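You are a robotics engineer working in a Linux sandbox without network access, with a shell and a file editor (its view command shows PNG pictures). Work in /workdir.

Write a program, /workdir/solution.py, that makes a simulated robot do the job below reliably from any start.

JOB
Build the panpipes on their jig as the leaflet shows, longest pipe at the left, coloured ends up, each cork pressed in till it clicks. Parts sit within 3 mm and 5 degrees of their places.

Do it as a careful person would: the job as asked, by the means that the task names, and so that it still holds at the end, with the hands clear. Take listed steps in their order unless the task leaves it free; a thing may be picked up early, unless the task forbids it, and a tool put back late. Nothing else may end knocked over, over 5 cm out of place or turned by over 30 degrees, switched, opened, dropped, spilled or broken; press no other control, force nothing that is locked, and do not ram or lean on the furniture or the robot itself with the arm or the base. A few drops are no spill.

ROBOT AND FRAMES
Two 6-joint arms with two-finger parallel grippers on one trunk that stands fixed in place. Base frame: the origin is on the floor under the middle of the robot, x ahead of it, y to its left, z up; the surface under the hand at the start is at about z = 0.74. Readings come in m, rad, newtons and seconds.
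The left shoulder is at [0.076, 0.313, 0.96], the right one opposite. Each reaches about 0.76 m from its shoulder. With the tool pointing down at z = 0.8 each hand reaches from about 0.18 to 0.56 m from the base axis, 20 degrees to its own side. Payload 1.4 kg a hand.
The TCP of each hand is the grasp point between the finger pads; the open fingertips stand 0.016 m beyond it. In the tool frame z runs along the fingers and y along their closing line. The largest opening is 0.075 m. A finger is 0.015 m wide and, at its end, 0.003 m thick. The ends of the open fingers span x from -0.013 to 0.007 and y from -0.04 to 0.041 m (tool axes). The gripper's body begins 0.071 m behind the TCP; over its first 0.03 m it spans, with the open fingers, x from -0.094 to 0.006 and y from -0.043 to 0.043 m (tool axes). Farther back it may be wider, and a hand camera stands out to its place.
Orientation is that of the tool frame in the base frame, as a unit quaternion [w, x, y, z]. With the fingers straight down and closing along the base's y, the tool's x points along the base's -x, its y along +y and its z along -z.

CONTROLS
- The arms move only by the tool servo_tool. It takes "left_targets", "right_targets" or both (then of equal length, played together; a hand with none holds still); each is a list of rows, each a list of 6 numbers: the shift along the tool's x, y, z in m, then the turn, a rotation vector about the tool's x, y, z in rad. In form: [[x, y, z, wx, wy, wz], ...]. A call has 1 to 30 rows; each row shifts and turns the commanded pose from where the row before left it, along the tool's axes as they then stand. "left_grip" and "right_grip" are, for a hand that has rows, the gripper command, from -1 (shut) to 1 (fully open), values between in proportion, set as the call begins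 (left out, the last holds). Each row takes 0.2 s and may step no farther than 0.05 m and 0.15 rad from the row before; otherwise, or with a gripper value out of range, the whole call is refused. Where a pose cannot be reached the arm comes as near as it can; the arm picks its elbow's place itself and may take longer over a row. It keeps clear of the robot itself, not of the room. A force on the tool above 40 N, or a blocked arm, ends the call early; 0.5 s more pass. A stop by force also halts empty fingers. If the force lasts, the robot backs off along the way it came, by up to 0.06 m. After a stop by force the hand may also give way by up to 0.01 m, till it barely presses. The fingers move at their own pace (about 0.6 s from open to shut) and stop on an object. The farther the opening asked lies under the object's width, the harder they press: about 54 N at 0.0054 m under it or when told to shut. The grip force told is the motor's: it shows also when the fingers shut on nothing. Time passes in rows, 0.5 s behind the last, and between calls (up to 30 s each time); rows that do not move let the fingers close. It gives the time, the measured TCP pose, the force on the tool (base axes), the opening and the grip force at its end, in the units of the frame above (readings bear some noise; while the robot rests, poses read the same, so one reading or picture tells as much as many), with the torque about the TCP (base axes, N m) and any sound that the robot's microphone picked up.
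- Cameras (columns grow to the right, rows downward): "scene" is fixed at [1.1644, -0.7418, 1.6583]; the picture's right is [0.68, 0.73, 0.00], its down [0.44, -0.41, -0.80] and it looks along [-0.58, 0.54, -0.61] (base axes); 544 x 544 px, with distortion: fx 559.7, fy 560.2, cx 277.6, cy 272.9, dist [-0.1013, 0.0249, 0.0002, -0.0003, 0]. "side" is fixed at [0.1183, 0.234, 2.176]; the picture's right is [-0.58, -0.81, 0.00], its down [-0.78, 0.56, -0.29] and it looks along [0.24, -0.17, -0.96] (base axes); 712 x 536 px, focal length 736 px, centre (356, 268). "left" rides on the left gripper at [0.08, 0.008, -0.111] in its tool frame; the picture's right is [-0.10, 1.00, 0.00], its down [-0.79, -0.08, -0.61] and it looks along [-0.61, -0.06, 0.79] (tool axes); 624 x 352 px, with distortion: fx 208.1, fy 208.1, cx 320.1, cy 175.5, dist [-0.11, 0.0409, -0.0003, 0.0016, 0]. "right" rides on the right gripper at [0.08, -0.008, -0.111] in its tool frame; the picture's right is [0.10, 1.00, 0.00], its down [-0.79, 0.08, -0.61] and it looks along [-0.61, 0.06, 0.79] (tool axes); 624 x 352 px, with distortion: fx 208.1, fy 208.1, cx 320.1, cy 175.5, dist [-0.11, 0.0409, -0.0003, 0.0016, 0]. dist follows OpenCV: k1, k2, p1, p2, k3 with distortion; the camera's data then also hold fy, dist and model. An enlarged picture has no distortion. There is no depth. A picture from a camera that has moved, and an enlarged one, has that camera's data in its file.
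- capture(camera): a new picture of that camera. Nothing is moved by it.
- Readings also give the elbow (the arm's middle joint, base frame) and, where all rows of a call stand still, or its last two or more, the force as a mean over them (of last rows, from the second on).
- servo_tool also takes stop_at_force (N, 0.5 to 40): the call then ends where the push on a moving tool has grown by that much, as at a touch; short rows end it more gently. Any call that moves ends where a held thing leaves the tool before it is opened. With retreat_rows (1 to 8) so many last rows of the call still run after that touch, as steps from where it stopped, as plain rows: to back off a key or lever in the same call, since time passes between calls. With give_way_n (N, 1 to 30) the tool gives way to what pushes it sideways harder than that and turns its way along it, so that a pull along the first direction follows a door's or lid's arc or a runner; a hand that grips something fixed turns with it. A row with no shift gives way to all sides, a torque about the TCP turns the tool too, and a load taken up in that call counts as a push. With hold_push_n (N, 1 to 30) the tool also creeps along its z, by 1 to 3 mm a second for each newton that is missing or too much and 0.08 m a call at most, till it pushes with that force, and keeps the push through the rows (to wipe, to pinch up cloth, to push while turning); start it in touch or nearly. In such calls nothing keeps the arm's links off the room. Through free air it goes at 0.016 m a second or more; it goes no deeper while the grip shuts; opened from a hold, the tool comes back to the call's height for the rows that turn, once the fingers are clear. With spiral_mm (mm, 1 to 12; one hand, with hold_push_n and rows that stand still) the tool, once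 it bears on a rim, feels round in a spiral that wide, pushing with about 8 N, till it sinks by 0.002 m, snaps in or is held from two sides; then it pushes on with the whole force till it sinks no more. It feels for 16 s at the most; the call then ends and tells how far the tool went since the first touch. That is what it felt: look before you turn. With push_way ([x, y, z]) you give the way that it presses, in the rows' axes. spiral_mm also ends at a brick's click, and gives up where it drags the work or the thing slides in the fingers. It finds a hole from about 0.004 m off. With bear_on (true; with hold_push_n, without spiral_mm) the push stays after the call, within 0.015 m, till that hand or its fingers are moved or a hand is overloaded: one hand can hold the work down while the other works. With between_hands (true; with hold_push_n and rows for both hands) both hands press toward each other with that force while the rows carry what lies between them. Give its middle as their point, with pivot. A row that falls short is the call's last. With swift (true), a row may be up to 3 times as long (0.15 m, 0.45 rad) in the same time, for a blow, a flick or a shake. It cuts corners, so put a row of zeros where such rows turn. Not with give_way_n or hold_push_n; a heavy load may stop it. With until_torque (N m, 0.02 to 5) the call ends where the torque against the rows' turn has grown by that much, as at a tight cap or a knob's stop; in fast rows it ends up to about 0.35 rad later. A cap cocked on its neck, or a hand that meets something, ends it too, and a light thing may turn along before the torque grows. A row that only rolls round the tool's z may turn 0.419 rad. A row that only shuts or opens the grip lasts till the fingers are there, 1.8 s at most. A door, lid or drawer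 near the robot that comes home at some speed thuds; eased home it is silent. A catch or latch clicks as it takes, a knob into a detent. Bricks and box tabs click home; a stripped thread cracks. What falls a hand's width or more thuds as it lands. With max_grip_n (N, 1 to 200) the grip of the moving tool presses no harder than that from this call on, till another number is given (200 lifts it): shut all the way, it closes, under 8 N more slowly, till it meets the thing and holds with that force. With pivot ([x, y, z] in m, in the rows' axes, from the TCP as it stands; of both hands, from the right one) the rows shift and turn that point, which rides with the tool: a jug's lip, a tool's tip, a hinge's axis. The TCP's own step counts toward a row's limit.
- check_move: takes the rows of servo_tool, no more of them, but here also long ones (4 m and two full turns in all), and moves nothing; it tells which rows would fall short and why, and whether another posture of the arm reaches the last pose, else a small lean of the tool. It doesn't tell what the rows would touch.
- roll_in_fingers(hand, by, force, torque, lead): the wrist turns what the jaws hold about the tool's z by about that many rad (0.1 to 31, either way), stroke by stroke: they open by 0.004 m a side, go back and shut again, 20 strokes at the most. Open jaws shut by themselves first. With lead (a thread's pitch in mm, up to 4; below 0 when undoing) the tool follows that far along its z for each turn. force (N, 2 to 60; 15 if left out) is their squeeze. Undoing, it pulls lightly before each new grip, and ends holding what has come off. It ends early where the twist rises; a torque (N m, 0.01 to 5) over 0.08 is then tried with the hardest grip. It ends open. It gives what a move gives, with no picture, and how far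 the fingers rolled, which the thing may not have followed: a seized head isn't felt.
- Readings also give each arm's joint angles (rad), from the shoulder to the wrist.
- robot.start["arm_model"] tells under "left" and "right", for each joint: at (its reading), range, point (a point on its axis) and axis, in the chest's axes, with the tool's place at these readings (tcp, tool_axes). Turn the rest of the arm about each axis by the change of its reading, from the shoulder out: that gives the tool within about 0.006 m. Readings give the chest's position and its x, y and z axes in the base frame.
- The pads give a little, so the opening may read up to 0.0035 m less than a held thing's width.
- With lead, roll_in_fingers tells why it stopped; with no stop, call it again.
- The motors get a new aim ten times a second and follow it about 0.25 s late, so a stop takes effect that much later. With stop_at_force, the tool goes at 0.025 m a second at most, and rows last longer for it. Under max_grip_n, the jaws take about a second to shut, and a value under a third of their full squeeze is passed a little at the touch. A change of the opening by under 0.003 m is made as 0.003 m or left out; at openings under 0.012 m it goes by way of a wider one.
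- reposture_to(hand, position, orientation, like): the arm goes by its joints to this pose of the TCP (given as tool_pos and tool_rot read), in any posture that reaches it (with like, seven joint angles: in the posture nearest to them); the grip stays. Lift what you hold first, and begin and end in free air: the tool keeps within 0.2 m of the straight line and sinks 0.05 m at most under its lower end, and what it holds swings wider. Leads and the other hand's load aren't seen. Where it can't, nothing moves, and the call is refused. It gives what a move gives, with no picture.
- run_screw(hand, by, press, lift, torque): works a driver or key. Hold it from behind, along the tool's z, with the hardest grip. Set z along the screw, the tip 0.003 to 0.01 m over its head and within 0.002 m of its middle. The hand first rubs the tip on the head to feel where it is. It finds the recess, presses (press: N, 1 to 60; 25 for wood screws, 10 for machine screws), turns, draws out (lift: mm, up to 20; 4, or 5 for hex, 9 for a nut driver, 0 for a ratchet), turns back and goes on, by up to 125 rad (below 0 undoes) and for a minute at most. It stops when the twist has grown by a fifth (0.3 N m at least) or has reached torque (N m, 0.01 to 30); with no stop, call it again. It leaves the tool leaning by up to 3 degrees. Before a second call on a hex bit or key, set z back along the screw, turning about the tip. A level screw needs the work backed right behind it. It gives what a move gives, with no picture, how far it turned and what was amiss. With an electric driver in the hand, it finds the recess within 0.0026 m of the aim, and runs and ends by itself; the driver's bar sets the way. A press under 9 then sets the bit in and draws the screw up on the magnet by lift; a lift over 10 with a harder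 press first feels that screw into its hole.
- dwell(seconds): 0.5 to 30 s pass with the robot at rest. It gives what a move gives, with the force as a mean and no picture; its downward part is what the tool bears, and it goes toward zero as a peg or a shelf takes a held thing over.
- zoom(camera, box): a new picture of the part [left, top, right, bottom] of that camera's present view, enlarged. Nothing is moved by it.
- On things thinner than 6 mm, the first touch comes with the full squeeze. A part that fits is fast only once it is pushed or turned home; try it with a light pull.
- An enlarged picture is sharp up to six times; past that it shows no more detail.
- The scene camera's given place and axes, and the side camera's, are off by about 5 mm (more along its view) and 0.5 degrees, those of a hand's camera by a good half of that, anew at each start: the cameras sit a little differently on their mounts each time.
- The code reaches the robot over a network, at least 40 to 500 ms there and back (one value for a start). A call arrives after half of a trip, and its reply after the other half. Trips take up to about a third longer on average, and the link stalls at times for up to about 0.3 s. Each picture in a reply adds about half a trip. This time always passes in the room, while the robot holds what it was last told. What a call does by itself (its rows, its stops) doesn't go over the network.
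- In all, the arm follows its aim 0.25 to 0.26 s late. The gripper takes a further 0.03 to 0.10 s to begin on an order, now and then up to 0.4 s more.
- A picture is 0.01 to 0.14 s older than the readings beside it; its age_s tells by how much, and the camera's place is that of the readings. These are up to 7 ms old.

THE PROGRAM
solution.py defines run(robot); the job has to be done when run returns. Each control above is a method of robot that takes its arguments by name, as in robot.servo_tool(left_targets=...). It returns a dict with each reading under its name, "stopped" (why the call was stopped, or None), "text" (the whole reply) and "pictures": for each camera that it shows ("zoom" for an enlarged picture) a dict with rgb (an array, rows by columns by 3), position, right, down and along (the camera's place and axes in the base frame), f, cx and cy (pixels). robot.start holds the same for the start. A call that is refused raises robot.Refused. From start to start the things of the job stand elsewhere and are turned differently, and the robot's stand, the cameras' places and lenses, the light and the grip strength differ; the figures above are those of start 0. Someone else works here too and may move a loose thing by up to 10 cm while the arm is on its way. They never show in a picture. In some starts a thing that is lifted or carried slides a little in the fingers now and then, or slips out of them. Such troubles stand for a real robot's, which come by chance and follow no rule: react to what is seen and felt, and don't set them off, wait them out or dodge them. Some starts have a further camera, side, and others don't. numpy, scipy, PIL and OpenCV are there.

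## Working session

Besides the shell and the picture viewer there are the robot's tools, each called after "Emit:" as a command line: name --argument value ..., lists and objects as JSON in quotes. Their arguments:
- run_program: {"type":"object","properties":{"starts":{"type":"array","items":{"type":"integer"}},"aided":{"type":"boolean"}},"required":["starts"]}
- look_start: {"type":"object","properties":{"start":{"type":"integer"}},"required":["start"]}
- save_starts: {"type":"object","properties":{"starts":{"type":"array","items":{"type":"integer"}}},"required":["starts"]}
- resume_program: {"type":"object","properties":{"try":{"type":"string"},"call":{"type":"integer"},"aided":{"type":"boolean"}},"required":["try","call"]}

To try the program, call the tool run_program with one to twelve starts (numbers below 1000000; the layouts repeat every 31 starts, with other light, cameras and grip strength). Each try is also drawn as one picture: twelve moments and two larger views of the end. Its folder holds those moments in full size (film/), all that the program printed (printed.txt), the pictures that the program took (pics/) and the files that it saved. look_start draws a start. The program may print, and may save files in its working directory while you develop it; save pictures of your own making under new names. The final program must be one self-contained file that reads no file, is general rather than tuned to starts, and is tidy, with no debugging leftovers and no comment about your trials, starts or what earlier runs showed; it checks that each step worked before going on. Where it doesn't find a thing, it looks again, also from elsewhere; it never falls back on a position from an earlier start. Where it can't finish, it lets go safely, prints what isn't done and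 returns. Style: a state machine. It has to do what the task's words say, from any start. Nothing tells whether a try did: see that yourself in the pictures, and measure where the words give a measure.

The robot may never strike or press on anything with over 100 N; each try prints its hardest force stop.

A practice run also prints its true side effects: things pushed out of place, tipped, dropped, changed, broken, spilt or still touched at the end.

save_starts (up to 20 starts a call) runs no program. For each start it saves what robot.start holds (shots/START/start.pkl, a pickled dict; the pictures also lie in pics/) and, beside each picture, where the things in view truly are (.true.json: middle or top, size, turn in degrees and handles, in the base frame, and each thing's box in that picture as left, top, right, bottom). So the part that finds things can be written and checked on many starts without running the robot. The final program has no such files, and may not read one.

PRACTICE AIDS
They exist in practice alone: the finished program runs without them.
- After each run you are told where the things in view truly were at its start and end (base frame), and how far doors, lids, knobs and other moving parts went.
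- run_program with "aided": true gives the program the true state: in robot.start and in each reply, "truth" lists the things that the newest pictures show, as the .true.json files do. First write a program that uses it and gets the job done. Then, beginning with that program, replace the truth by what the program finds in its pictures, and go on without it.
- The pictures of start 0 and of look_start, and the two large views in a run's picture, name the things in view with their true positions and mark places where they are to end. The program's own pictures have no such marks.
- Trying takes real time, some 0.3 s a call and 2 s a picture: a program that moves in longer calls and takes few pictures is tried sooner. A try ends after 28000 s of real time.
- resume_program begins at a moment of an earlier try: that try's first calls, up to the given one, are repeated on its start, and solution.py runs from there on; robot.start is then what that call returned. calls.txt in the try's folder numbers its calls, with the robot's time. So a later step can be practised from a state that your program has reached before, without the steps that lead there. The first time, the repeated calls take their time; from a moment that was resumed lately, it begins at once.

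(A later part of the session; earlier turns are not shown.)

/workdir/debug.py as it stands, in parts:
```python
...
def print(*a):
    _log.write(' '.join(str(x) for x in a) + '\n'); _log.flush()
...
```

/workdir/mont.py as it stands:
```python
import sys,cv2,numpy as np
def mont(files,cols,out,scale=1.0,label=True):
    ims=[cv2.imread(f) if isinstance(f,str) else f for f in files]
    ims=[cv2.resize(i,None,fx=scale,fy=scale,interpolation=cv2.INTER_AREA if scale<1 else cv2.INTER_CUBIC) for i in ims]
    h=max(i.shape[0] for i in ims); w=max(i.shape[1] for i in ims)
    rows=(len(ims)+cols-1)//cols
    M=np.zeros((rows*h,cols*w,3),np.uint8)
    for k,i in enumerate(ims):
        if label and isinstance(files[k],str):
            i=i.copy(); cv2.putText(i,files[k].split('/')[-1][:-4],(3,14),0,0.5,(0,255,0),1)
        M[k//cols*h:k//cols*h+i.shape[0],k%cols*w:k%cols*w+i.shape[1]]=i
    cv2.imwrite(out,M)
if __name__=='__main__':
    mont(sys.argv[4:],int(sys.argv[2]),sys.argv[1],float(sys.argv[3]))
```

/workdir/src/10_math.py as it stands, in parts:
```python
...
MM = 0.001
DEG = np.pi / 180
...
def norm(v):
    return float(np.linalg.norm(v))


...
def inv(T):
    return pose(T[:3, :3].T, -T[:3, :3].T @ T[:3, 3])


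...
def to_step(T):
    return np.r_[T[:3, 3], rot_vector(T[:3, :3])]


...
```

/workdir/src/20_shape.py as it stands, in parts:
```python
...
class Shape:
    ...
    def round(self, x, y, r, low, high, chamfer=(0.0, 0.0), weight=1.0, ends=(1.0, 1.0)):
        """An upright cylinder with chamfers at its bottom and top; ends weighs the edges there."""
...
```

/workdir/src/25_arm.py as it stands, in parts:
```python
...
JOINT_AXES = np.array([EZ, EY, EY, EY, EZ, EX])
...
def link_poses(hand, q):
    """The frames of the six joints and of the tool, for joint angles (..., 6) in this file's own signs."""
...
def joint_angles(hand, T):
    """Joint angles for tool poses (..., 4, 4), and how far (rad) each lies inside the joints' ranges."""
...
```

```bash
cd /workdir && export OMP_NUM_THREADS=1 && cat > t.py <<'E'
from dev import *
for run in ['012_start0','012_start31','013_start0','014_start0','011_start0']:
    L=pickle.load(open(f'runs/{run}/log.pkl','rb'))
    for r in L:
        hand=r['hand']
        q=joint_angles(hand,r['read'])[0]; qa=joint_angles(hand,r['aim'])[0]
        if np.linalg.norm(r['force'])<7: continue
        F=link_poses(hand,q); p=F[6][:3,3]
        ax=[f[:3,:3]@a for f,a in zip(F,JOINT_AXES)]
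        tau=np.array([np.cross(a,p-f[:3,3])@r['force']+a@r.get('torque',np.zeros(3)) for f,a in zip(F,ax)])
        print(run[:3],r['n'],hand[0],r['force'],'tau',np.round(tau,2),'dq',np.round((qa-q)/DEG,2),'torque' in r, list(r['how']))
E
python3 t.py | head -50; cat runs/014_start0/log.txt | tail -30
```

```text
013 50 l [-7.4 -0.6 -1.5] tau [-0.77  1.17  2.32  1.74 -0.12  0.15] dq [-0.05  0.23 -0.74  0.8  -0.04 -0.12] False ['opening', 'max_grip_n']
013 51 l [-7.9 -2.3 -1.1] tau [-0.6   0.97  2.16  1.87  0.05  0.35] dq [ 0.05  0.36 -0.91  0.87 -0.05  0.04] False ['opening', 'max_grip_n']
013 145 l [-6.9  0.5 -1.1] tau [-0.03  0.67  1.8   1.67 -0.01 -0.02] dq [-0.27  0.19 -0.11  0.1   0.2  -0.3 ] False ['opening', 'max_grip_n']
013 226 r [-1.3 -1.   7.1] tau [ 0.15 -3.86 -2.29 -0.93  0.51  0.04] dq [-0.16  0.13 -0.31  0.31  0.3  -0.11] False ['hold_push_n', 'push_way']
013 227 r [-4.3 -5.7 15. ] tau [-0.42 -8.02 -4.   -1.71  1.22  0.14] dq [-0.16  0.13 -0.31  0.31  0.3  -0.11] False ['hold_push_n', 'push_way']
013 228 r [ -4.2 -12.9  21.9] tau [ -3.3  -11.56  -5.48  -2.54   1.33   0.11] dq [-0.16  0.13 -0.31  0.31  0.3  -0.11] False ['hold_push_n', 'push_way']
013 229 r [ -7.9 -16.   29.1] tau [ -2.91 -15.09  -6.67  -3.47   1.98   0.2 ] dq [-0.16  0.13 -0.31  0.31  0.3  -0.11] False ['hold_push_n', 'push_way']
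013 232 r [ -6.1 -10.7  21. ] tau [ -1.64 -11.19  -5.24  -1.86   1.82   0.3 ] dq [-0.72 -3.03  2.63 -0.14  0.04 -2.19] False []
011 37 l [-2.8  2.5  6.8] tau [ 0.38 -2.37 -0.41  0.82  0.14 -0.12] dq [ 0.09  0.72 -0.06 -0.5   0.21  0.15] False []
011 38 l [-0.9  0.7 12.2] tau [ 0.08 -5.08 -2.59  0.13  0.03 -0.03] dq [ 0.18  1.28 -0.11 -0.99  0.19  0.24] False []
011 39 l [-3.8  1.7 17.8] tau [-0.16 -6.99 -2.87  0.84 -0.07 -0.17] dq [ 0.06  1.4   0.29 -1.92  0.41  0.58] False []
011 43 l [-0.5 -3.6  7.2] tau [-1.46 -3.2  -2.05 -0.26 -0.63 -0.05] dq [ 0.42  0.34  0.62 -5.36  2.36  1.74] False []
011 46 l [-7.7  0.2 -1.4] tau [-0.52  1.15  2.33  1.78  0.01  0.2 ] dq [ 0.18  0.33 -0.35  0.35 -0.09  0.19] False ['opening', 'max_grip_n']
011 112 l [ 2.7 -0.1  9.8] tau [ 0.46 -4.2  -3.35 -0.84 -0.35  0.13] dq [ 0.04  0.66  0.2  -0.56  0.96  0.22] False []
011 113 l [-4.1  0.3 16.1] tau [-0.68 -6.6  -3.39  0.53 -1.15 -0.15] dq [ 0.16  1.09  0.6  -0.66  4.06  0.52] False []
011 114 l [-1.2  1.8 21.1] tau [ 0.48 -8.78 -5.37 -0.16 -1.1  -0.03] dq [ 0.12  1.66  0.13 -0.27  4.98  0.85] False []
011 115 l [-2.8  3.  23.2] tau [ 0.64 -9.55 -5.4   0.27 -1.18 -0.11] dq [-0.05  1.57  0.59 -1.13  5.53  0.29] False []
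   #95 jig 0.85/181 [-0.1 -0.1 -0.0 0.0 -0.0 -0.0] sd[0.2 0.6 0.3 0.1 0.1 0.1]
   #95 pipe 4 0.85/107 [0.8 -0.2 -0.2 -0.2 -0.1 0.1] sd[0.5 0.2 0.1 0.1 0.2 0.4]
  released: vs seat [-0.1 0.3 -0.0 0.4 0.2 -0.0]
checkpoint 95 
plan pipe 2 0.3333333333333333 left grip 13 tool z [ 0.5  -0.07 -0.87] > [ 0.5   0.   -0.87]
   #98 pipe stand 0.90/436 [-0.6 3.5 -0.1 0.1 0.1 0.4] sd[0.4 0.2 0.2 0.1 0.2 0.1]
   #98 pipe 2 0.95/140 [0.1 0.0 -0.0 -0.0 0.0 0.0] sd[0.6 0.2 0.3 0.1 0.2 0.2]
   #101 pipe stand 0.90/442 [-0.2 0.1 -0.2 -0.0 0.0 0.0] sd[0.3 0.2 0.2 0.1 0.1 0.1]
   #101 pipe 2 0.95/133 [0.1 0.0 -0.1 0.0 -0.0 0.0] sd[0.5 0.2 0.2 0.1 0.2 0.2]
  at grip: err [0.5 0.3 -0.2 0.1 0.0 -0.0] force [ 2.4 -0.2  0.6]
  shut: gap 0.0172 grip 25.7 moved [-1.0 0.1 -0.3 -0.1 -0.1 0.1] force [ 0.5 -0.4  1.3]
   #113 pipe 2 0.92/136 [-0.4 -0.5 -0.1 -0.2 0.2 0.1] sd[0.4 0.1 0.3 0.1 0.2 0.9]
  in hand: moved by [-0.1 0.1 0.1 0.1 0.2 -0.2]
  observer at [311.9 -24.  847.8] own [ 325.8  142.9 1008.2]
   #116 jig 0.82/278 [-0.9 -0.8 0.9 -0.1 0.1 0.0] sd[0.2 0.1 0.3 0.1 0.2 0.1]
   #116 pipe 2 0.93/144 [-0.2 0.6 -0.2 0.1 0.0 0.0] sd[0.3 0.1 0.3 0.1 0.2 0.9]
  part vs seat [-0.1  3.7 38.6] turn [ 0.46  0.29 -0.22] sd [0.4 0.3 0.5 0.2 0.3 0.9]
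   #117 jig 0.86/199 [-1.5 0.6 -0.4 0.1 0.1 -0.1] sd[0.3 0.3 0.2 0.1 0.2 0.1]
   #117 pipe 2 0.77/42 [-0.8 0.5 0.6 0.1 -0.2 0.1] sd[0.3 0.4 0.1 0.2 0.2 0.9]
  part vs seat [-0.8  4.  39.1] turn [ 0.51  0.17 -0.17] sd [0.3 0.3 0.2 0.2 0.2 0.9]
   #119 jig 0.81/297 [-0.4 -0.1 0.2 -0.0 0.0 0.0] sd[0.2 0.1 0.3 0.1 0.2 0.1]
   #119 pipe 2 0.94/143 [0.3 0.1 -0.1 -0.0 -0.1 0.0] sd[0.2 0.1 0.2 0.1 0.1 0.9]
  part vs seat [ 0.3  0.2 34.4] turn [-0.12 -0.24  0.06] sd [0.3 0.3 0.3 0.1 0.2 0.9]
   #120 jig 0.86/203 [0.0 -0.0 -0.1 0.0 -0.0 -0.0] sd[0.2 0.2 0.1 0.1 0.1 0.1]
   #120 pipe 2 0.80/44 [-0.2 0.3 0.3 0.1 0.0 0.0] sd[0.3 0.3 0.1 0.2 0.2 0.9]
  part vs seat [ 0.   0.4 34.7] turn [-0.07 -0.26  0.07] sd [0.3 0.2 0.2 0.1 0.2 0.9]
  down to 30.0: err [-2.1 -1.   0.4] force [ 2.5 -1.4  1.5] 
  down to 28.0: err [ 0.2 -0.9  1.9] force [1.4 0.2 3. ] 
  down to 26.0: err [ 1.7 -1.5  3.7] force [ 1.  -1.3  5.2] 
  down to 22.0: err [ 9.  -1.8  7. ] force [-2.5  2.   5.2] 
```

```bash
cd /workdir && export OMP_NUM_THREADS=1 && cat exp.py && cat > t.py <<'E'
from dev import *
L=pickle.load(open(f'runs/015_start0/log.pkl','rb'))
pa=pq=None
f=lambda v:' '.join(f'{x:5.2f}' for x in v/DEG)
for r in L:
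    hand=r['hand']
    if hand!='left': continue
    q=joint_angles(hand,r['read'])[0]; qa=joint_angles(hand,r['aim'])[0]
    if pa is not None and np.abs(qa-pa).max()<0.05: print(r['n'],'daim',f(qa-pa),'| dq',f(q-pq),'| lag',f(qa-q))
    pa,pq=qa,q
E
python3 t.py | head -70
```

```text
def run(robot):
    w = World(robot)
    arm = w.left
    arm.travel(pose(tool_rotation(-12 * DEG, 25 * DEG), (0.27, 0.24, 1.08)), w.space(arm))
    corners = np.array([(x, y, TABLE) for x in (0.33, 0.62) for y in (-0.18, 0.32)])
    view = arm.picture(corners)
    w.find(view, w.jig, flat_stances(range(-12, 13, 4)), (0.36, 0.64, -0.15, 0.3), 0.005)
    arm.travel(pose(tool_rotation(-15 * DEG, 25 * DEG), w.jig.middle + (-0.05, 0.02, 0.11)), w.space(arm))
    w.measure(arm.picture(w.jig.corners()), w.jig)
    data = []
    def shot(tag):
        view = arm.picture(w.jig.corners())
        fit = search(JIG, w.jig.pose, [view], spread(2, 0.6))
        data.append(dict(tag=tag, rel=inv(view.pose) @ fit.pose, cov=fit.cov, aim=arm.aim, read=arm.read, cam=view.pose @ inv(arm.camera.pose) @ arm.read @ arm.mount,
                         joints=arm.reply['left_joint angles'], mount=arm.camera.local, q=arm.chain.q, force=arm.force))
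        _pickle.dump(data, open('data.pkl', 'wb'))
    shot(-1)
    for j, size in enumerate((0.12, 0.12, 0.15, 0.2, 0.2, 0.2)):
        for sign in [1] * 5 + [-1] * 9 + [1] * 4:
            q = joint_angles('left', arm.aim)[0]; q[j] += sign * size * DEG
            arm.servo([to_step(inv(arm.aim) @ link_poses('left', q)[6]), np.zeros(6), np.zeros(6)])
            shot(j)
6 daim  0.12 -0.00  0.00  0.00  0.00  0.00 | dq  0.09 -0.01 -0.01  0.01 -0.04  0.08 | lag -0.17 -0.34  0.45 -0.43  0.21 -0.23
8 daim  0.12 -0.00  0.00 -0.00  0.00 -0.00 | dq  0.10 -0.03 -0.00  0.03 -0.02 -0.02 | lag -0.16 -0.31  0.45 -0.46  0.23 -0.22
10 daim  0.12 -0.00  0.00 -0.00  0.00  0.00 | dq  0.11 -0.20  0.51 -0.56  0.01 -0.22 | lag -0.15 -0.11 -0.06  0.11  0.21  0.01
12 daim  0.12 -0.00  0.00  0.00  0.00  0.00 | dq  0.09 -0.06  0.08 -0.17 -0.10  0.08 | lag -0.12 -0.05 -0.13  0.28  0.31 -0.08
14 daim  0.12 -0.00  0.00 -0.00  0.00  0.00 | dq  0.16 -0.04 -0.02  0.04 -0.04  0.03 | lag -0.16 -0.01 -0.11  0.24  0.35 -0.11
16 daim -0.12 -0.00  0.00  0.00  0.00 -0.00 | dq -0.18 -0.11  0.09 -0.09  0.10 -0.02 | lag -0.10  0.10 -0.20  0.33  0.26 -0.09
18 daim -0.12 -0.00  0.00  0.00  0.00 -0.00 | dq -0.01  0.05 -0.10  0.15 -0.04 -0.02 | lag -0.21  0.05 -0.10  0.17  0.30 -0.06
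20 daim -0.12 -0.00 -0.00  0.00  0.00 -0.00 | dq -0.14  0.03 -0.09  0.08  0.06 -0.13 | lag -0.18  0.02 -0.01  0.10  0.24  0.07
22 daim -0.12 -0.00  0.00 -0.00  0.00 -0.00 | dq -0.12 -0.08  0.15 -0.20 -0.01 -0.12 | lag -0.18  0.10 -0.16  0.30  0.24  0.18
24 daim -0.12 -0.00  0.00 -0.00  0.00 -0.00 | dq -0.08  0.06 -0.06  0.10 -0.11  0.36 | lag -0.22  0.04 -0.10  0.19  0.36 -0.18
26 daim -0.12  0.00  0.00  0.00  0.00 -0.00 | dq -0.11 -0.08  0.10 -0.01  0.05 -0.10 | lag -0.24  0.12 -0.20  0.21  0.31 -0.08
28 daim -0.12 -0.00  0.00  0.00  0.00 -0.00 | dq  0.00  0.00  0.00  0.00  0.00  0.00 | lag -0.36  0.12 -0.20  0.21  0.31 -0.08
30 daim -0.12 -0.00 -0.00  0.00  0.00  0.00 | dq -0.37 -0.01  0.04 -0.04  0.00 -0.14 | lag -0.10  0.13 -0.24  0.25  0.31  0.06
32 daim -0.12 -0.00  0.00 -0.00  0.00 -0.00 | dq -0.16  0.06 -0.28  0.09  0.34  0.05 | lag -0.06  0.07  0.03  0.16 -0.03  0.01
34 daim  0.12 -0.00  0.00 -0.00  0.00 -0.00 | dq  0.00  0.00  0.00  0.00  0.00  0.00 | lag  0.06  0.07  0.03  0.16 -0.03  0.01
36 daim  0.12 -0.00  0.00 -0.00  0.00 -0.00 | dq  0.18  0.01  0.03  0.08 -0.10  0.02 | lag -0.00  0.06  0.01  0.08  0.06 -0.01
38 daim  0.12  0.00 -0.00  0.00  0.00 -0.00 | dq  0.09  0.07 -0.08  0.04  0.06  0.10 | lag  0.03 -0.01  0.09  0.04  0.00 -0.11
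40 daim  0.12 -0.00  0.00 -0.00  0.00  0.00 | dq  0.14 -0.10  0.25 -0.06 -0.03 -0.22 | lag  0.00  0.09 -0.17  0.10  0.03  0.11
42 daim  0.00  0.12  0.00  0.00  0.00 -0.00 | dq -0.05 -0.05  0.04 -0.04  0.19 -0.12 | lag  0.05  0.26 -0.21  0.14 -0.16  0.22
44 daim  0.00  0.12 -0.00  0.00  0.00 -0.00 | dq  0.11  0.06  0.01 -0.09 -0.04  0.10 | lag -0.05  0.32 -0.22  0.23 -0.12  0.13
46 daim -0.00  0.12  0.00  0.00  0.00 -0.00 | dq -0.15  0.17  0.04  0.19 -0.02  0.04 | lag  0.10  0.27 -0.26  0.04 -0.10  0.09
48 daim  0.00  0.12 -0.00  0.00  0.00 -0.00 | dq  0.00  0.00  0.00  0.00  0.00  0.00 | lag  0.10  0.39 -0.26  0.04 -0.10  0.09
50 daim  0.00  0.12  0.00 -0.00  0.00  0.00 | dq  0.12  0.18  0.10 -0.29 -0.03  0.00 | lag -0.03  0.33 -0.36  0.33 -0.07  0.09
52 daim -0.00 -0.12  0.00 -0.00  0.00 -0.00 | dq -0.11  0.01 -0.12  0.11  0.02  0.01 | lag  0.08  0.20 -0.24  0.22 -0.10  0.08
54 daim -0.00 -0.12  0.00  0.00  0.00 -0.00 | dq  0.11  0.03 -0.17  0.12 -0.02 -0.01 | lag -0.03  0.05 -0.08  0.09 -0.07  0.09
56 daim  0.00 -0.12  0.00  0.00  0.00 -0.00 | dq -0.09 -0.06 -0.19  0.26  0.04 -0.09 | lag  0.07 -0.01  0.11 -0.17 -0.11  0.17
58 daim  0.00 -0.12  0.00 -0.00  0.00 -0.00 | dq  0.00  0.00  0.00  0.00  0.00  0.00 | lag  0.07 -0.13  0.11 -0.17 -0.11  0.17
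60 daim  0.00 -0.12  0.00  0.00  0.00 -0.00 | dq  0.04 -0.49  0.29 -0.23 -0.09  0.07 | lag  0.03  0.24 -0.18  0.06 -0.03  0.11
62 daim  0.00 -0.12  0.00 -0.00  0.00 -0.00 | dq  0.13 -0.02 -0.06  0.07 -0.06  0.12 | lag -0.11  0.14 -0.11 -0.01  0.03 -0.01
64 daim -0.00 -0.12  0.00  0.00  0.00 -0.00 | dq  0.01  0.01 -0.04  0.03 -0.00  0.01 | lag -0.11  0.01 -0.08 -0.04  0.03 -0.02
66 daim  0.00 -0.12  0.00 -0.00  0.00 -0.00 | dq -0.01 -0.17  0.01  0.05  0.05  0.01 | lag -0.11  0.06 -0.09 -0.09 -0.01 -0.03
68 daim -0.00 -0.12  0.00 -0.00  0.00 -0.00 | dq -0.05  0.08 -0.49  0.32  0.09 -0.14 | lag -0.06 -0.14  0.40 -0.41 -0.10  0.11
70 daim  0.00  0.12  0.00 -0.00  0.00 -0.00 | dq  0.00  0.00  0.00  0.00  0.00  0.00 | lag -0.06 -0.02  0.40 -0.41 -0.10  0.11
72 daim -0.00  0.12  0.00 -0.00  0.00 -0.00 | dq  0.01  0.02  0.07 -0.09 -0.01  0.01 | lag -0.07  0.08  0.33 -0.32 -0.10  0.10
74 daim  0.00  0.12  0.00 -0.00  0.00 -0.00 | dq  0.07  0.03  0.32 -0.15 -0.12  0.03 | lag -0.14  0.17  0.01 -0.17  0.02  0.07
76 daim  0.00  0.12  0.00  0.00  0.00 -0.00 | dq -0.00  0.02  0.17 -0.19  0.00 -0.00 | lag -0.13  0.28 -0.16  0.02  0.02  0.07
78 daim -0.00 -0.00  0.15  0.00  0.00 -0.00 | dq  0.01 -0.07  0.54 -0.33  0.05  0.02 | lag -0.15  0.34 -0.55  0.35 -0.04  0.06
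80 daim  0.00 -0.00  0.15  0.00  0.00 -0.00 | dq -0.02  0.02  0.05 -0.06  0.01 -0.02 | lag -0.12  0.33 -0.45  0.41 -0.05  0.08
82 daim  0.00 -0.00  0.15  0.00  0.00 -0.00 | dq -0.02  0.24 -0.20  0.24 -0.00  0.06 | lag -0.11  0.09 -0.10  0.18 -0.04  0.01
84 daim  0.00 -0.00  0.15  0.00  0.00 -0.00 | dq -0.09 -0.00  0.14  0.13  0.03  0.01 | lag -0.01  0.09 -0.09  0.05 -0.07  0.00
86 daim -0.00 -0.00  0.15  0.00  0.00 -0.00 | dq  0.23 -0.05  0.33 -0.21 -0.11  0.09 | lag -0.24  0.14 -0.27  0.25  0.04 -0.08
88 daim  0.00 -0.00 -0.15  0.00  0.00 -0.00 | dq -0.08  0.06 -0.30  0.15  0.08 -0.06 | lag -0.16  0.08 -0.12  0.11 -0.04 -0.02
90 daim -0.00 -0.00 -0.15  0.00  0.00 -0.00 | dq -0.09 -0.05 -0.20  0.16  0.08 -0.07 | lag -0.07  0.13 -0.07 -0.05 -0.12  0.04
92 daim  0.00  0.00 -0.15 -0.00 -0.00 -0.00 | dq -0.03  0.06 -0.32  0.11 -0.05 -0.03 | lag -0.04  0.07  0.10 -0.16 -0.07  0.08
94 daim -0.00 -0.00 -0.15  0.00  0.00 -0.00 | dq -0.01  0.17 -0.38  0.21 -0.02  0.10 | lag -0.03 -0.11  0.33 -0.37 -0.05 -0.03
96 daim  0.00 -0.00 -0.15  0.00  0.00 -0.00 | dq  0.00 -0.04 -0.32  0.18 -0.06  0.02 | lag -0.03 -0.07  0.50 -0.55  0.01 -0.05
98 daim  0.00 -0.00 -0.15 -0.00  0.00 -0.00 | dq -0.00 -0.11  0.15 -0.28  0.01 -0.10 | lag -0.03  0.04  0.21 -0.27  0.00  0.05
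100 daim  0.00 -0.00 -0.15  0.00  0.00 -0.00 | dq  0.00  0.00  0.00  0.00  0.00  0.00 | lag -0.03  0.04  0.06 -0.27  0.00  0.05
102 daim -0.00 -0.00 -0.15  0.00  0.00 -0.00 | dq  0.01  0.14 -0.18  0.05 -0.00  0.01 | lag -0.04 -0.09  0.09 -0.32  0.00  0.04
104 daim  0.00 -0.00 -0.15  0.00 -0.00 -0.00 | dq -0.05  0.03 -0.32 -0.08  0.05 -0.00 | lag  0.01 -0.12  0.26 -0.24 -0.05  0.05
106 daim  0.00 -0.00  0.15  0.00 -0.00 -0.00 | dq  0.01  0.03  0.00 -0.04 -0.00  0.01 | lag -0.00 -0.15  0.41 -0.20 -0.05  0.04
108 daim  0.00 -0.00  0.15  0.00  0.00 -0.00 | dq  0.09 -0.22  0.84 -0.35  0.00 -0.06 | lag -0.09  0.07 -0.28  0.15 -0.05  0.10
110 daim  0.00  0.00  0.15  0.00 -0.00 -0.00 | dq -0.00 -0.03  0.09 -0.06  0.00 -0.00 | lag -0.09  0.10 -0.22  0.21 -0.05  0.10
112 daim  0.00 -0.00  0.15  0.00 -0.00 -0.00 | dq -0.05  0.12  0.06 -0.04  0.05  0.07 | lag -0.04 -0.02 -0.13  0.24 -0.10  0.03
114 daim -0.00 -0.00  0.00  0.20  0.00 -0.00 | dq  0.01 -0.09  0.22 -0.02 -0.05 -0.00 | lag -0.05  0.07 -0.35  0.47 -0.05  0.03
116 daim  0.00  0.00 -0.00  0.20 -0.00 -0.00 | dq -0.16  0.18 -0.39  0.64  0.11 -0.07 | lag  0.11 -0.12  0.04  0.02 -0.17  0.10
118 daim  0.00  0.00  0.00  0.20 -0.00 -0.00 | dq -0.11  0.01  0.01 -0.01  0.05 -0.10 | lag  0.22 -0.12  0.02  0.23 -0.21  0.20
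120 daim  0.00  0.00  0.00  0.20 -0.00 -0.00 | dq  0.06 -0.04  0.20  0.04 -0.14  0.14 | lag  0.16 -0.08 -0.17  0.39 -0.07  0.06
122 daim  0.00  0.00  0.00  0.20 -0.00 -0.00 | dq  0.03  0.00 -0.17  0.45  0.02 -0.11 | lag  0.13 -0.09  0.00  0.14 -0.10  0.18
124 daim  0.00 -0.00  0.00 -0.20 -0.00 -0.00 | dq  0.03 -0.01 -0.01  0.02 -0.01  0.03 | lag  0.09 -0.08  0.01 -0.07 -0.08  0.15
126 daim  0.00 -0.00 -0.00 -0.20 -0.00 -0.00 | dq  0.04 -0.19  0.34 -0.58 -0.09  0.06 | lag  0.06  0.12 -0.34  0.31  0.00  0.08
128 daim  0.00  0.00  0.00 -0.20 -0.00 -0.00 | dq  0.07  0.07 -0.32  0.13  0.04 -0.03 | lag -0.02  0.04 -0.02 -0.02 -0.04  0.11
130 daim  0.00 -0.00  0.00 -0.20 -0.00 -0.00 | dq -0.01  0.07 -0.31  0.14  0.05  0.01 | lag -0.01 -0.03  0.29 -0.36 -0.08  0.10
132 daim  0.00 -0.00 -0.00 -0.20 -0.00 -0.00 | dq  0.02 -0.02  0.22 -0.48  0.00 -0.06 | lag -0.03 -0.01  0.07 -0.09 -0.09  0.16
134 daim  0.00 -0.00 -0.00 -0.20 -0.00 -0.00 | dq  0.05  0.02  0.03 -0.10 -0.12  0.03 | lag -0.08 -0.03  0.05 -0.19  0.04  0.14
136 daim  0.00  0.00 -0.00 -0.20 -0.00 -0.00 | dq -0.00  0.01 -0.18  0.07  0.05  0.01 | lag -0.08 -0.05  0.23 -0.46 -0.01  0.12
138 daim  0.00  0.00 -0.00 -0.20 -0.00 -0.00 | dq  0.06 -0.10  0.13 -0.57 -0.05  0.10 | lag -0.14  0.05  0.10 -0.09  0.05  0.03
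140 daim  0.00 -0.00  0.00 -0.20 -0.00 -0.00 | dq -0.04  0.04 -0.23  0.09  0.09 -0.13 | lag -0.09  0.01  0.32 -0.37 -0.04  0.16
142 daim  0.00 -0.00  0.00  0.20 -0.00 -0.00 | dq  0.11  0.06  0.11  0.03 -0.13  0.06 | lag -0.20 -0.05  0.22 -0.20  0.09  0.10
144 daim  0.00 -0.00 -0.00  0.20 -0.00 -0.00 | dq  0.00  0.00  0.00  0.00  0.00  0.00 | lag -0.20 -0.05  0.22 -0.00  0.09  0.10
```

```bash
cd /workdir && export OMP_NUM_THREADS=1 && cat > t.py <<'E'
from dev import *
D=pickle.load(open(f'runs/015_start0/data.pkl','rb'))
f=lambda v:' '.join(f'{x:5.2f}' for x in v)
M=inv(D[0]['read'])@D[0]['cam']
# jig pose in base per shot
prev=None
for d in D[:48]:
    s=to_step(inv(d['read']@M)@d['cam'])
    q=joint_angles('left',d['read'])[0]
    true=D[0]['cam']@D[0]['rel']@inv(d['rel'])@inv(M)
    e=to_step(inv(d['read'])@true)
    a=to_step(inv(d['aim'])@d['read'])
    print(d['tag'],'cam-read',f(np.r_[s[:3]/MM,s[3:]/DEG]),'| true-read',f(np.r_[e[:3]/MM,e[3:]/DEG]),'| read-aim',f(np.r_[a[:3]/MM,a[3:]/DEG]),'|',f(np.array(d['joints'])/DEG-np.array(D[0]['joints'])/DEG))
E
python3 t.py | cut -c1-220
```

```text
-1 cam-read  0.00 -0.00  0.00 -0.00  0.00  0.00 | true-read  0.00  0.00  0.00  0.00  0.00  0.00 | read-aim -0.24  0.92  0.74 -0.01  0.36  0.01 |  0.00  0.00  0.00  0.00  0.00  0.00  0.00
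0 cam-read -0.09  0.02  0.03 -0.01  0.06 -0.03 | true-read  0.14 -0.61 -0.01 -0.02  0.03 -0.02 | read-aim -0.23  0.67  0.62  0.04  0.36  0.12 | -0.11  0.00  0.00  0.00  0.00  0.00  0.00
0 cam-read -0.29  0.28  0.30 -0.01  0.04  0.02 | true-read  0.41 -1.28  0.09 -0.01  0.01  0.10 | read-aim -0.23  0.51  0.40  0.07  0.36  0.11 | -0.11  0.00  0.00  0.00  0.00  0.00  0.00
0 cam-read -0.27  0.14  0.17  0.03  0.02 -0.02 | true-read  0.70 -1.95  0.27  0.09  0.09  0.21 | read-aim  0.35  0.41  0.90  0.12  0.12 -0.13 | -0.23 -0.17  0.00  0.46 -0.52  0.00  0.17
0 cam-read -0.24  0.61  0.28  0.07  0.15 -0.03 | true-read  0.44 -1.89 -0.02 -0.02  0.08  0.14 | read-aim  0.08 -0.09  0.81  0.27 -0.01 -0.04 | -0.40 -0.17  0.00  0.40 -0.52  0.00  0.17
0 cam-read -0.38  0.45  0.61  0.05  0.18  0.00 | true-read  0.65 -2.05  0.28 -0.07  0.04  0.14 | read-aim -0.09  0.09  0.56  0.30 -0.01 -0.05 | -0.52 -0.17  0.00  0.40 -0.52  0.00  0.17
0 cam-read -0.33  0.41  0.59  0.13  0.13 -0.04 | true-read  0.28 -1.14  0.38 -0.11  0.15 -0.00 | read-aim -0.23 -0.10  0.18  0.26 -0.14 -0.03 | -0.29 -0.29  0.00  0.40 -0.52  0.00  0.17
0 cam-read -0.33  0.28  0.62  0.04  0.13 -0.01 | true-read  0.28 -0.92  0.46 -0.11  0.04  0.01 | read-aim -0.28  0.57  0.21  0.23 -0.03 -0.14 | -0.29 -0.29  0.00  0.40 -0.52  0.00  0.17
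0 cam-read -0.14  0.43  0.47  0.03  0.11 -0.04 | true-read  0.16 -0.12  0.31 -0.06  0.05 -0.06 | read-aim -0.52  0.43  0.10  0.17 -0.04 -0.25 | -0.23 -0.29  0.00  0.40 -0.40  0.00  0.29
0 cam-read -0.34  0.75  0.28  0.13  0.08  0.01 | true-read  0.21 -0.14  0.17 -0.14  0.12 -0.04 | read-aim -0.58  0.28  0.13  0.22 -0.16 -0.38 |  0.00 -0.40  0.00  0.40 -0.40  0.11  0.40
0 cam-read -0.29  0.50  0.13  0.04  0.09 -0.01 | true-read  0.10 -0.23  0.09 -0.14  0.09 -0.09 | read-aim -0.35  0.58  0.24  0.28 -0.04 -0.04 |  0.00 -0.40  0.00  0.40 -0.40 -0.06  0.06
0 cam-read -0.23  0.31  0.43  0.09  0.01  0.04 | true-read  0.00 -0.11  0.51 -0.07  0.17 -0.00 | read-aim -0.04  0.82  0.09  0.23 -0.04 -0.15 |  0.11 -0.40  0.00  0.46 -0.52 -0.06  0.06
0 cam-read -0.23  0.31  0.43  0.09  0.01  0.04 | true-read  0.04 -0.09  0.52 -0.06  0.15  0.00 | read-aim -0.25  1.64  0.18  0.18 -0.04 -0.26 |  0.11 -0.40  0.00  0.46 -0.52 -0.06  0.06
0 cam-read -0.34  0.41  0.57  0.09  0.10 -0.04 | true-read -0.05 -0.02  0.38 -0.09  0.13 -0.12 | read-aim  0.28 -0.13  0.05  0.29 -0.05 -0.17 |  0.52 -0.40  0.00  0.46 -0.52  0.00  0.29
0 cam-read -0.53  0.12  0.40  0.12  0.11 -0.07 | true-read -0.08 -0.26  0.18 -0.10  0.19 -0.14 | read-aim -1.31  0.23 -0.29  0.01 -0.26 -0.10 |  0.69 -0.29  0.00  0.17 -0.40  0.34  0.29
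0 cam-read -0.53  0.12  0.40  0.12  0.11 -0.07 | true-read  0.03 -0.37  0.12 -0.15  0.15 -0.14 | read-aim -1.10 -0.59 -0.39  0.06 -0.26  0.01 |  0.69 -0.29  0.00  0.17 -0.40  0.34  0.29
0 cam-read -0.32  0.40  0.46  0.02  0.14  0.01 | true-read  0.16 -1.24  0.05 -0.13  0.08  0.06 | read-aim -0.60 -0.31 -0.30  0.10 -0.13 -0.01 |  0.52 -0.40  0.00  0.29 -0.40  0.34  0.17
0 cam-read -0.30  0.55  0.18 -0.02  0.08 -0.03 | true-read  0.22 -2.02 -0.22 -0.02  0.08  0.12 | read-aim -0.71 -0.29 -0.14  0.04 -0.11  0.12 |  0.40 -0.29  0.00  0.29 -0.40  0.34  0.06
0 cam-read -0.32  0.58  0.50  0.01  0.13  0.02 | true-read  0.05 -1.86 -0.10 -0.11  0.06  0.13 | read-aim  0.47 -0.06 -0.04  0.03 -0.01 -0.10 |  0.29 -0.40  0.00  0.46 -0.40  0.34  0.29
1 cam-read -0.03  0.59  0.54  0.09 -0.03 -0.01 | true-read  0.32 -1.86  0.00  0.10  0.11  0.22 | read-aim -0.17  0.00 -0.85 -0.08 -0.23 -0.20 |  0.29 -0.40  0.00  0.46 -0.40  0.34  0.40
1 cam-read -0.16  0.56  0.48  0.05  0.03 -0.05 | true-read  0.15 -2.18 -0.20  0.06  0.07  0.18 | read-aim -0.81  0.56 -0.99 -0.05 -0.34 -0.22 |  0.17 -0.40  0.00  0.46 -0.52  0.34  0.29
1 cam-read -0.21  0.38  0.57  0.05  0.11 -0.04 | true-read -0.15 -1.15  0.08 -0.06  0.04  0.00 | read-aim  0.68 -0.18 -0.92 -0.04 -0.08 -0.01 |  0.29 -0.11  0.00  0.46 -0.34  0.40  0.40
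1 cam-read -0.21  0.38  0.57  0.05  0.11 -0.04 | true-read -0.17 -1.20  0.01 -0.08  0.06 -0.01 | read-aim  0.19 -0.23 -1.57 -0.01 -0.19 -0.02 |  0.29 -0.11  0.00  0.46 -0.34  0.40  0.40
1 cam-read -0.44  0.63  0.39  0.12  0.11 -0.00 | true-read -0.01 -1.89 -0.26 -0.06  0.14  0.11 | read-aim -0.20  0.38 -0.72 -0.00 -0.31 -0.15 |  0.17  0.00  0.00  0.57 -0.52  0.40  0.29
1 cam-read -0.46  0.33  0.46  0.09  0.12 -0.04 | true-read  0.17 -1.06  0.14 -0.03  0.10  0.02 | read-aim  0.13 -0.29 -0.43 -0.01 -0.19 -0.02 |  0.29  0.00  0.00  0.46 -0.52  0.40  0.40
1 cam-read -0.22  0.64  0.41  0.05  0.10 -0.03 | true-read  0.34 -1.75 -0.16 -0.01  0.06  0.12 | read-aim -0.11  0.32  0.01 -0.07 -0.08 -0.12 |  0.17  0.00  0.00  0.40 -0.34  0.40  0.29
1 cam-read -0.14  0.09  0.64  0.05  0.02  0.01 | true-read  0.33 -1.25  0.44 -0.04  0.06  0.13 | read-aim -0.06 -0.26 -0.35 -0.10  0.03 -0.10 |  0.29  0.00  0.00  0.17 -0.23  0.34  0.29
1 cam-read -0.14  0.09  0.64  0.05  0.02  0.01 | true-read  0.36 -1.25  0.45 -0.04  0.05  0.13 | read-aim  0.44 -0.21  0.31 -0.13  0.15 -0.09 |  0.29  0.00  0.00  0.17 -0.23  0.34  0.29
1 cam-read -0.22  0.61  0.48  0.07  0.11  0.00 | true-read  0.31 -1.33  0.28 -0.08  0.13  0.10 | read-aim  0.08 -0.07 -0.85  0.02 -0.12 -0.10 |  0.29 -0.52  0.00  0.46 -0.34  0.34  0.29
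1 cam-read -0.60  0.63  0.27  0.03  0.13 -0.03 | true-read  0.49 -1.93  0.23 -0.07  0.07  0.12 | read-aim  0.12  0.79 -0.43 -0.01 -0.01 -0.09 |  0.17 -0.57  0.00  0.40 -0.34  0.34  0.29
1 cam-read -0.60  0.54  0.32  0.03  0.14 -0.04 | true-read  0.59 -1.89  0.29 -0.04  0.08  0.12 | read-aim  0.48  0.87  0.17 -0.04  0.11 -0.07 |  0.11 -0.57  0.00  0.40 -0.34  0.34  0.29
1 cam-read -0.67  0.45  0.53  0.08  0.11 -0.07 | true-read  0.45 -1.98  0.16 -0.02  0.12  0.09 | read-aim  0.55  1.01 -0.09 -0.09  0.11 -0.05 |  0.11 -0.69  0.00  0.29 -0.11  0.34  0.29
1 cam-read  0.04  0.46  0.48  0.08 -0.00 -0.03 | true-read  0.28 -1.69 -0.06  0.08  0.17  0.18 | read-aim -0.86  0.45 -0.39 -0.16  0.11 -0.14 |  0.17 -0.57  0.00 -0.11  0.17  0.34  0.29
1 cam-read  0.04  0.46  0.48  0.08 -0.00 -0.03 | true-read  0.21 -1.75 -0.09  0.05  0.20  0.17 | read-aim -1.35  0.40 -1.04 -0.13 -0.00 -0.16 |  0.17 -0.57  0.00 -0.11  0.17  0.34  0.29
1 cam-read -0.02  0.60  0.55  0.11  0.01 -0.03 | true-read  0.07 -1.84 -0.19  0.07  0.21  0.19 | read-aim -1.64  0.45 -1.35 -0.10 -0.12 -0.17 |  0.11 -0.57  0.00 -0.11  0.06  0.34  0.29
1 cam-read -0.38  0.13  0.61  0.03  0.07  0.03 | true-read  0.44 -1.97  0.12 -0.04  0.06  0.20 | read-aim -0.34  0.93 -0.99 -0.04 -0.01 -0.20 |  0.11 -0.57  0.00  0.40 -0.23  0.34  0.29
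1 cam-read -0.22  0.15  0.43 -0.01  0.07  0.01 | true-read  0.39 -1.80 -0.04  0.02  0.02  0.21 | read-aim -0.28  0.93 -1.02 -0.01 -0.13 -0.21 |  0.11 -0.57  0.00  0.46 -0.40  0.34  0.29
2 cam-read -0.39  0.29  0.20  0.05  0.06  0.00 | true-read  0.41 -2.03 -0.09  0.02  0.06  0.18 | read-aim  0.89  1.42 -0.23 -0.06 -0.15 -0.21 |  0.11 -0.57  0.00  0.97 -0.63  0.34  0.29
2 cam-read -0.30  0.09  0.25  0.04  0.03 -0.00 | true-read  0.34 -1.95 -0.02  0.04  0.04  0.18 | read-aim  0.00  1.04 -0.32 -0.02 -0.29 -0.23 |  0.11 -0.57  0.00  1.09 -0.80  0.34  0.29
2 cam-read -0.60  0.57  0.24  0.09  0.08 -0.02 | true-read  0.23 -1.79 -0.24  0.02  0.11  0.12 | read-aim -0.56  0.73 -0.03 -0.04 -0.17 -0.13 |  0.17 -0.40  0.00  0.80 -0.40  0.34  0.29
2 cam-read -0.26  0.14  0.55  0.03  0.11 -0.08 | true-read  0.28 -1.30  0.22  0.00  0.03  0.02 | read-aim -0.02  0.32 -0.24 -0.06 -0.07 -0.02 |  0.17 -0.40  0.00  1.09 -0.40  0.34  0.29
2 cam-read -0.53  0.22  0.31  0.03  0.13 -0.01 | true-read  0.69 -2.19  0.19 -0.05  0.06  0.14 | read-aim -0.03  1.66  0.23 -0.03 -0.11 -0.15 |  0.00 -0.40  0.00  1.38 -0.63  0.34  0.17
2 cam-read -0.28  0.14  0.52 -0.00  0.08 -0.04 | true-read  0.26 -1.79 -0.03  0.03  0.01  0.11 | read-aim -0.19  1.22  0.06 -0.08 -0.07 -0.13 |  0.11 -0.40  0.00  1.09 -0.52  0.34  0.17
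2 cam-read -0.21  0.39  0.29  0.10 -0.00 -0.03 | true-read  0.27 -1.34  0.30  0.06  0.13  0.11 | read-aim -0.05  0.87 -0.49 -0.14 -0.04 -0.11 |  0.17 -0.40  0.00  0.80 -0.23  0.34  0.17
2 cam-read  0.02  0.28  0.37  0.09  0.02  0.01 | true-read  0.24 -1.00  0.15 -0.04  0.11  0.10 | read-aim -0.46  0.38 -0.66 -0.08 -0.02 -0.11 |  0.17 -0.29  0.00  0.46 -0.11  0.34  0.17
2 cam-read -0.52  0.48  0.53  0.02  0.07 -0.04 | true-read  0.06 -0.98  0.18 -0.02  0.03 -0.01 | read-aim -0.56  0.28 -0.41 -0.10  0.12  0.02 |  0.17 -0.17  0.00  0.17  0.00  0.34  0.17
2 cam-read -0.58  0.11  0.63  0.07  0.11 -0.02 | true-read -0.09 -0.78  0.50 -0.08  0.17 -0.03 | read-aim -1.16  0.08 -1.14 -0.04  0.12  0.03 |  0.17 -0.17  0.00 -0.23  0.17  0.34  0.17
2 cam-read -0.30 -0.06  0.94 -0.01  0.04  0.00 | true-read  0.32 -0.83  0.55 -0.06 -0.00  0.09 | read-aim -0.63  0.15 -0.87 -0.02  0.02 -0.08 |  0.17 -0.29  0.00  0.00 -0.23  0.34  0.17
```

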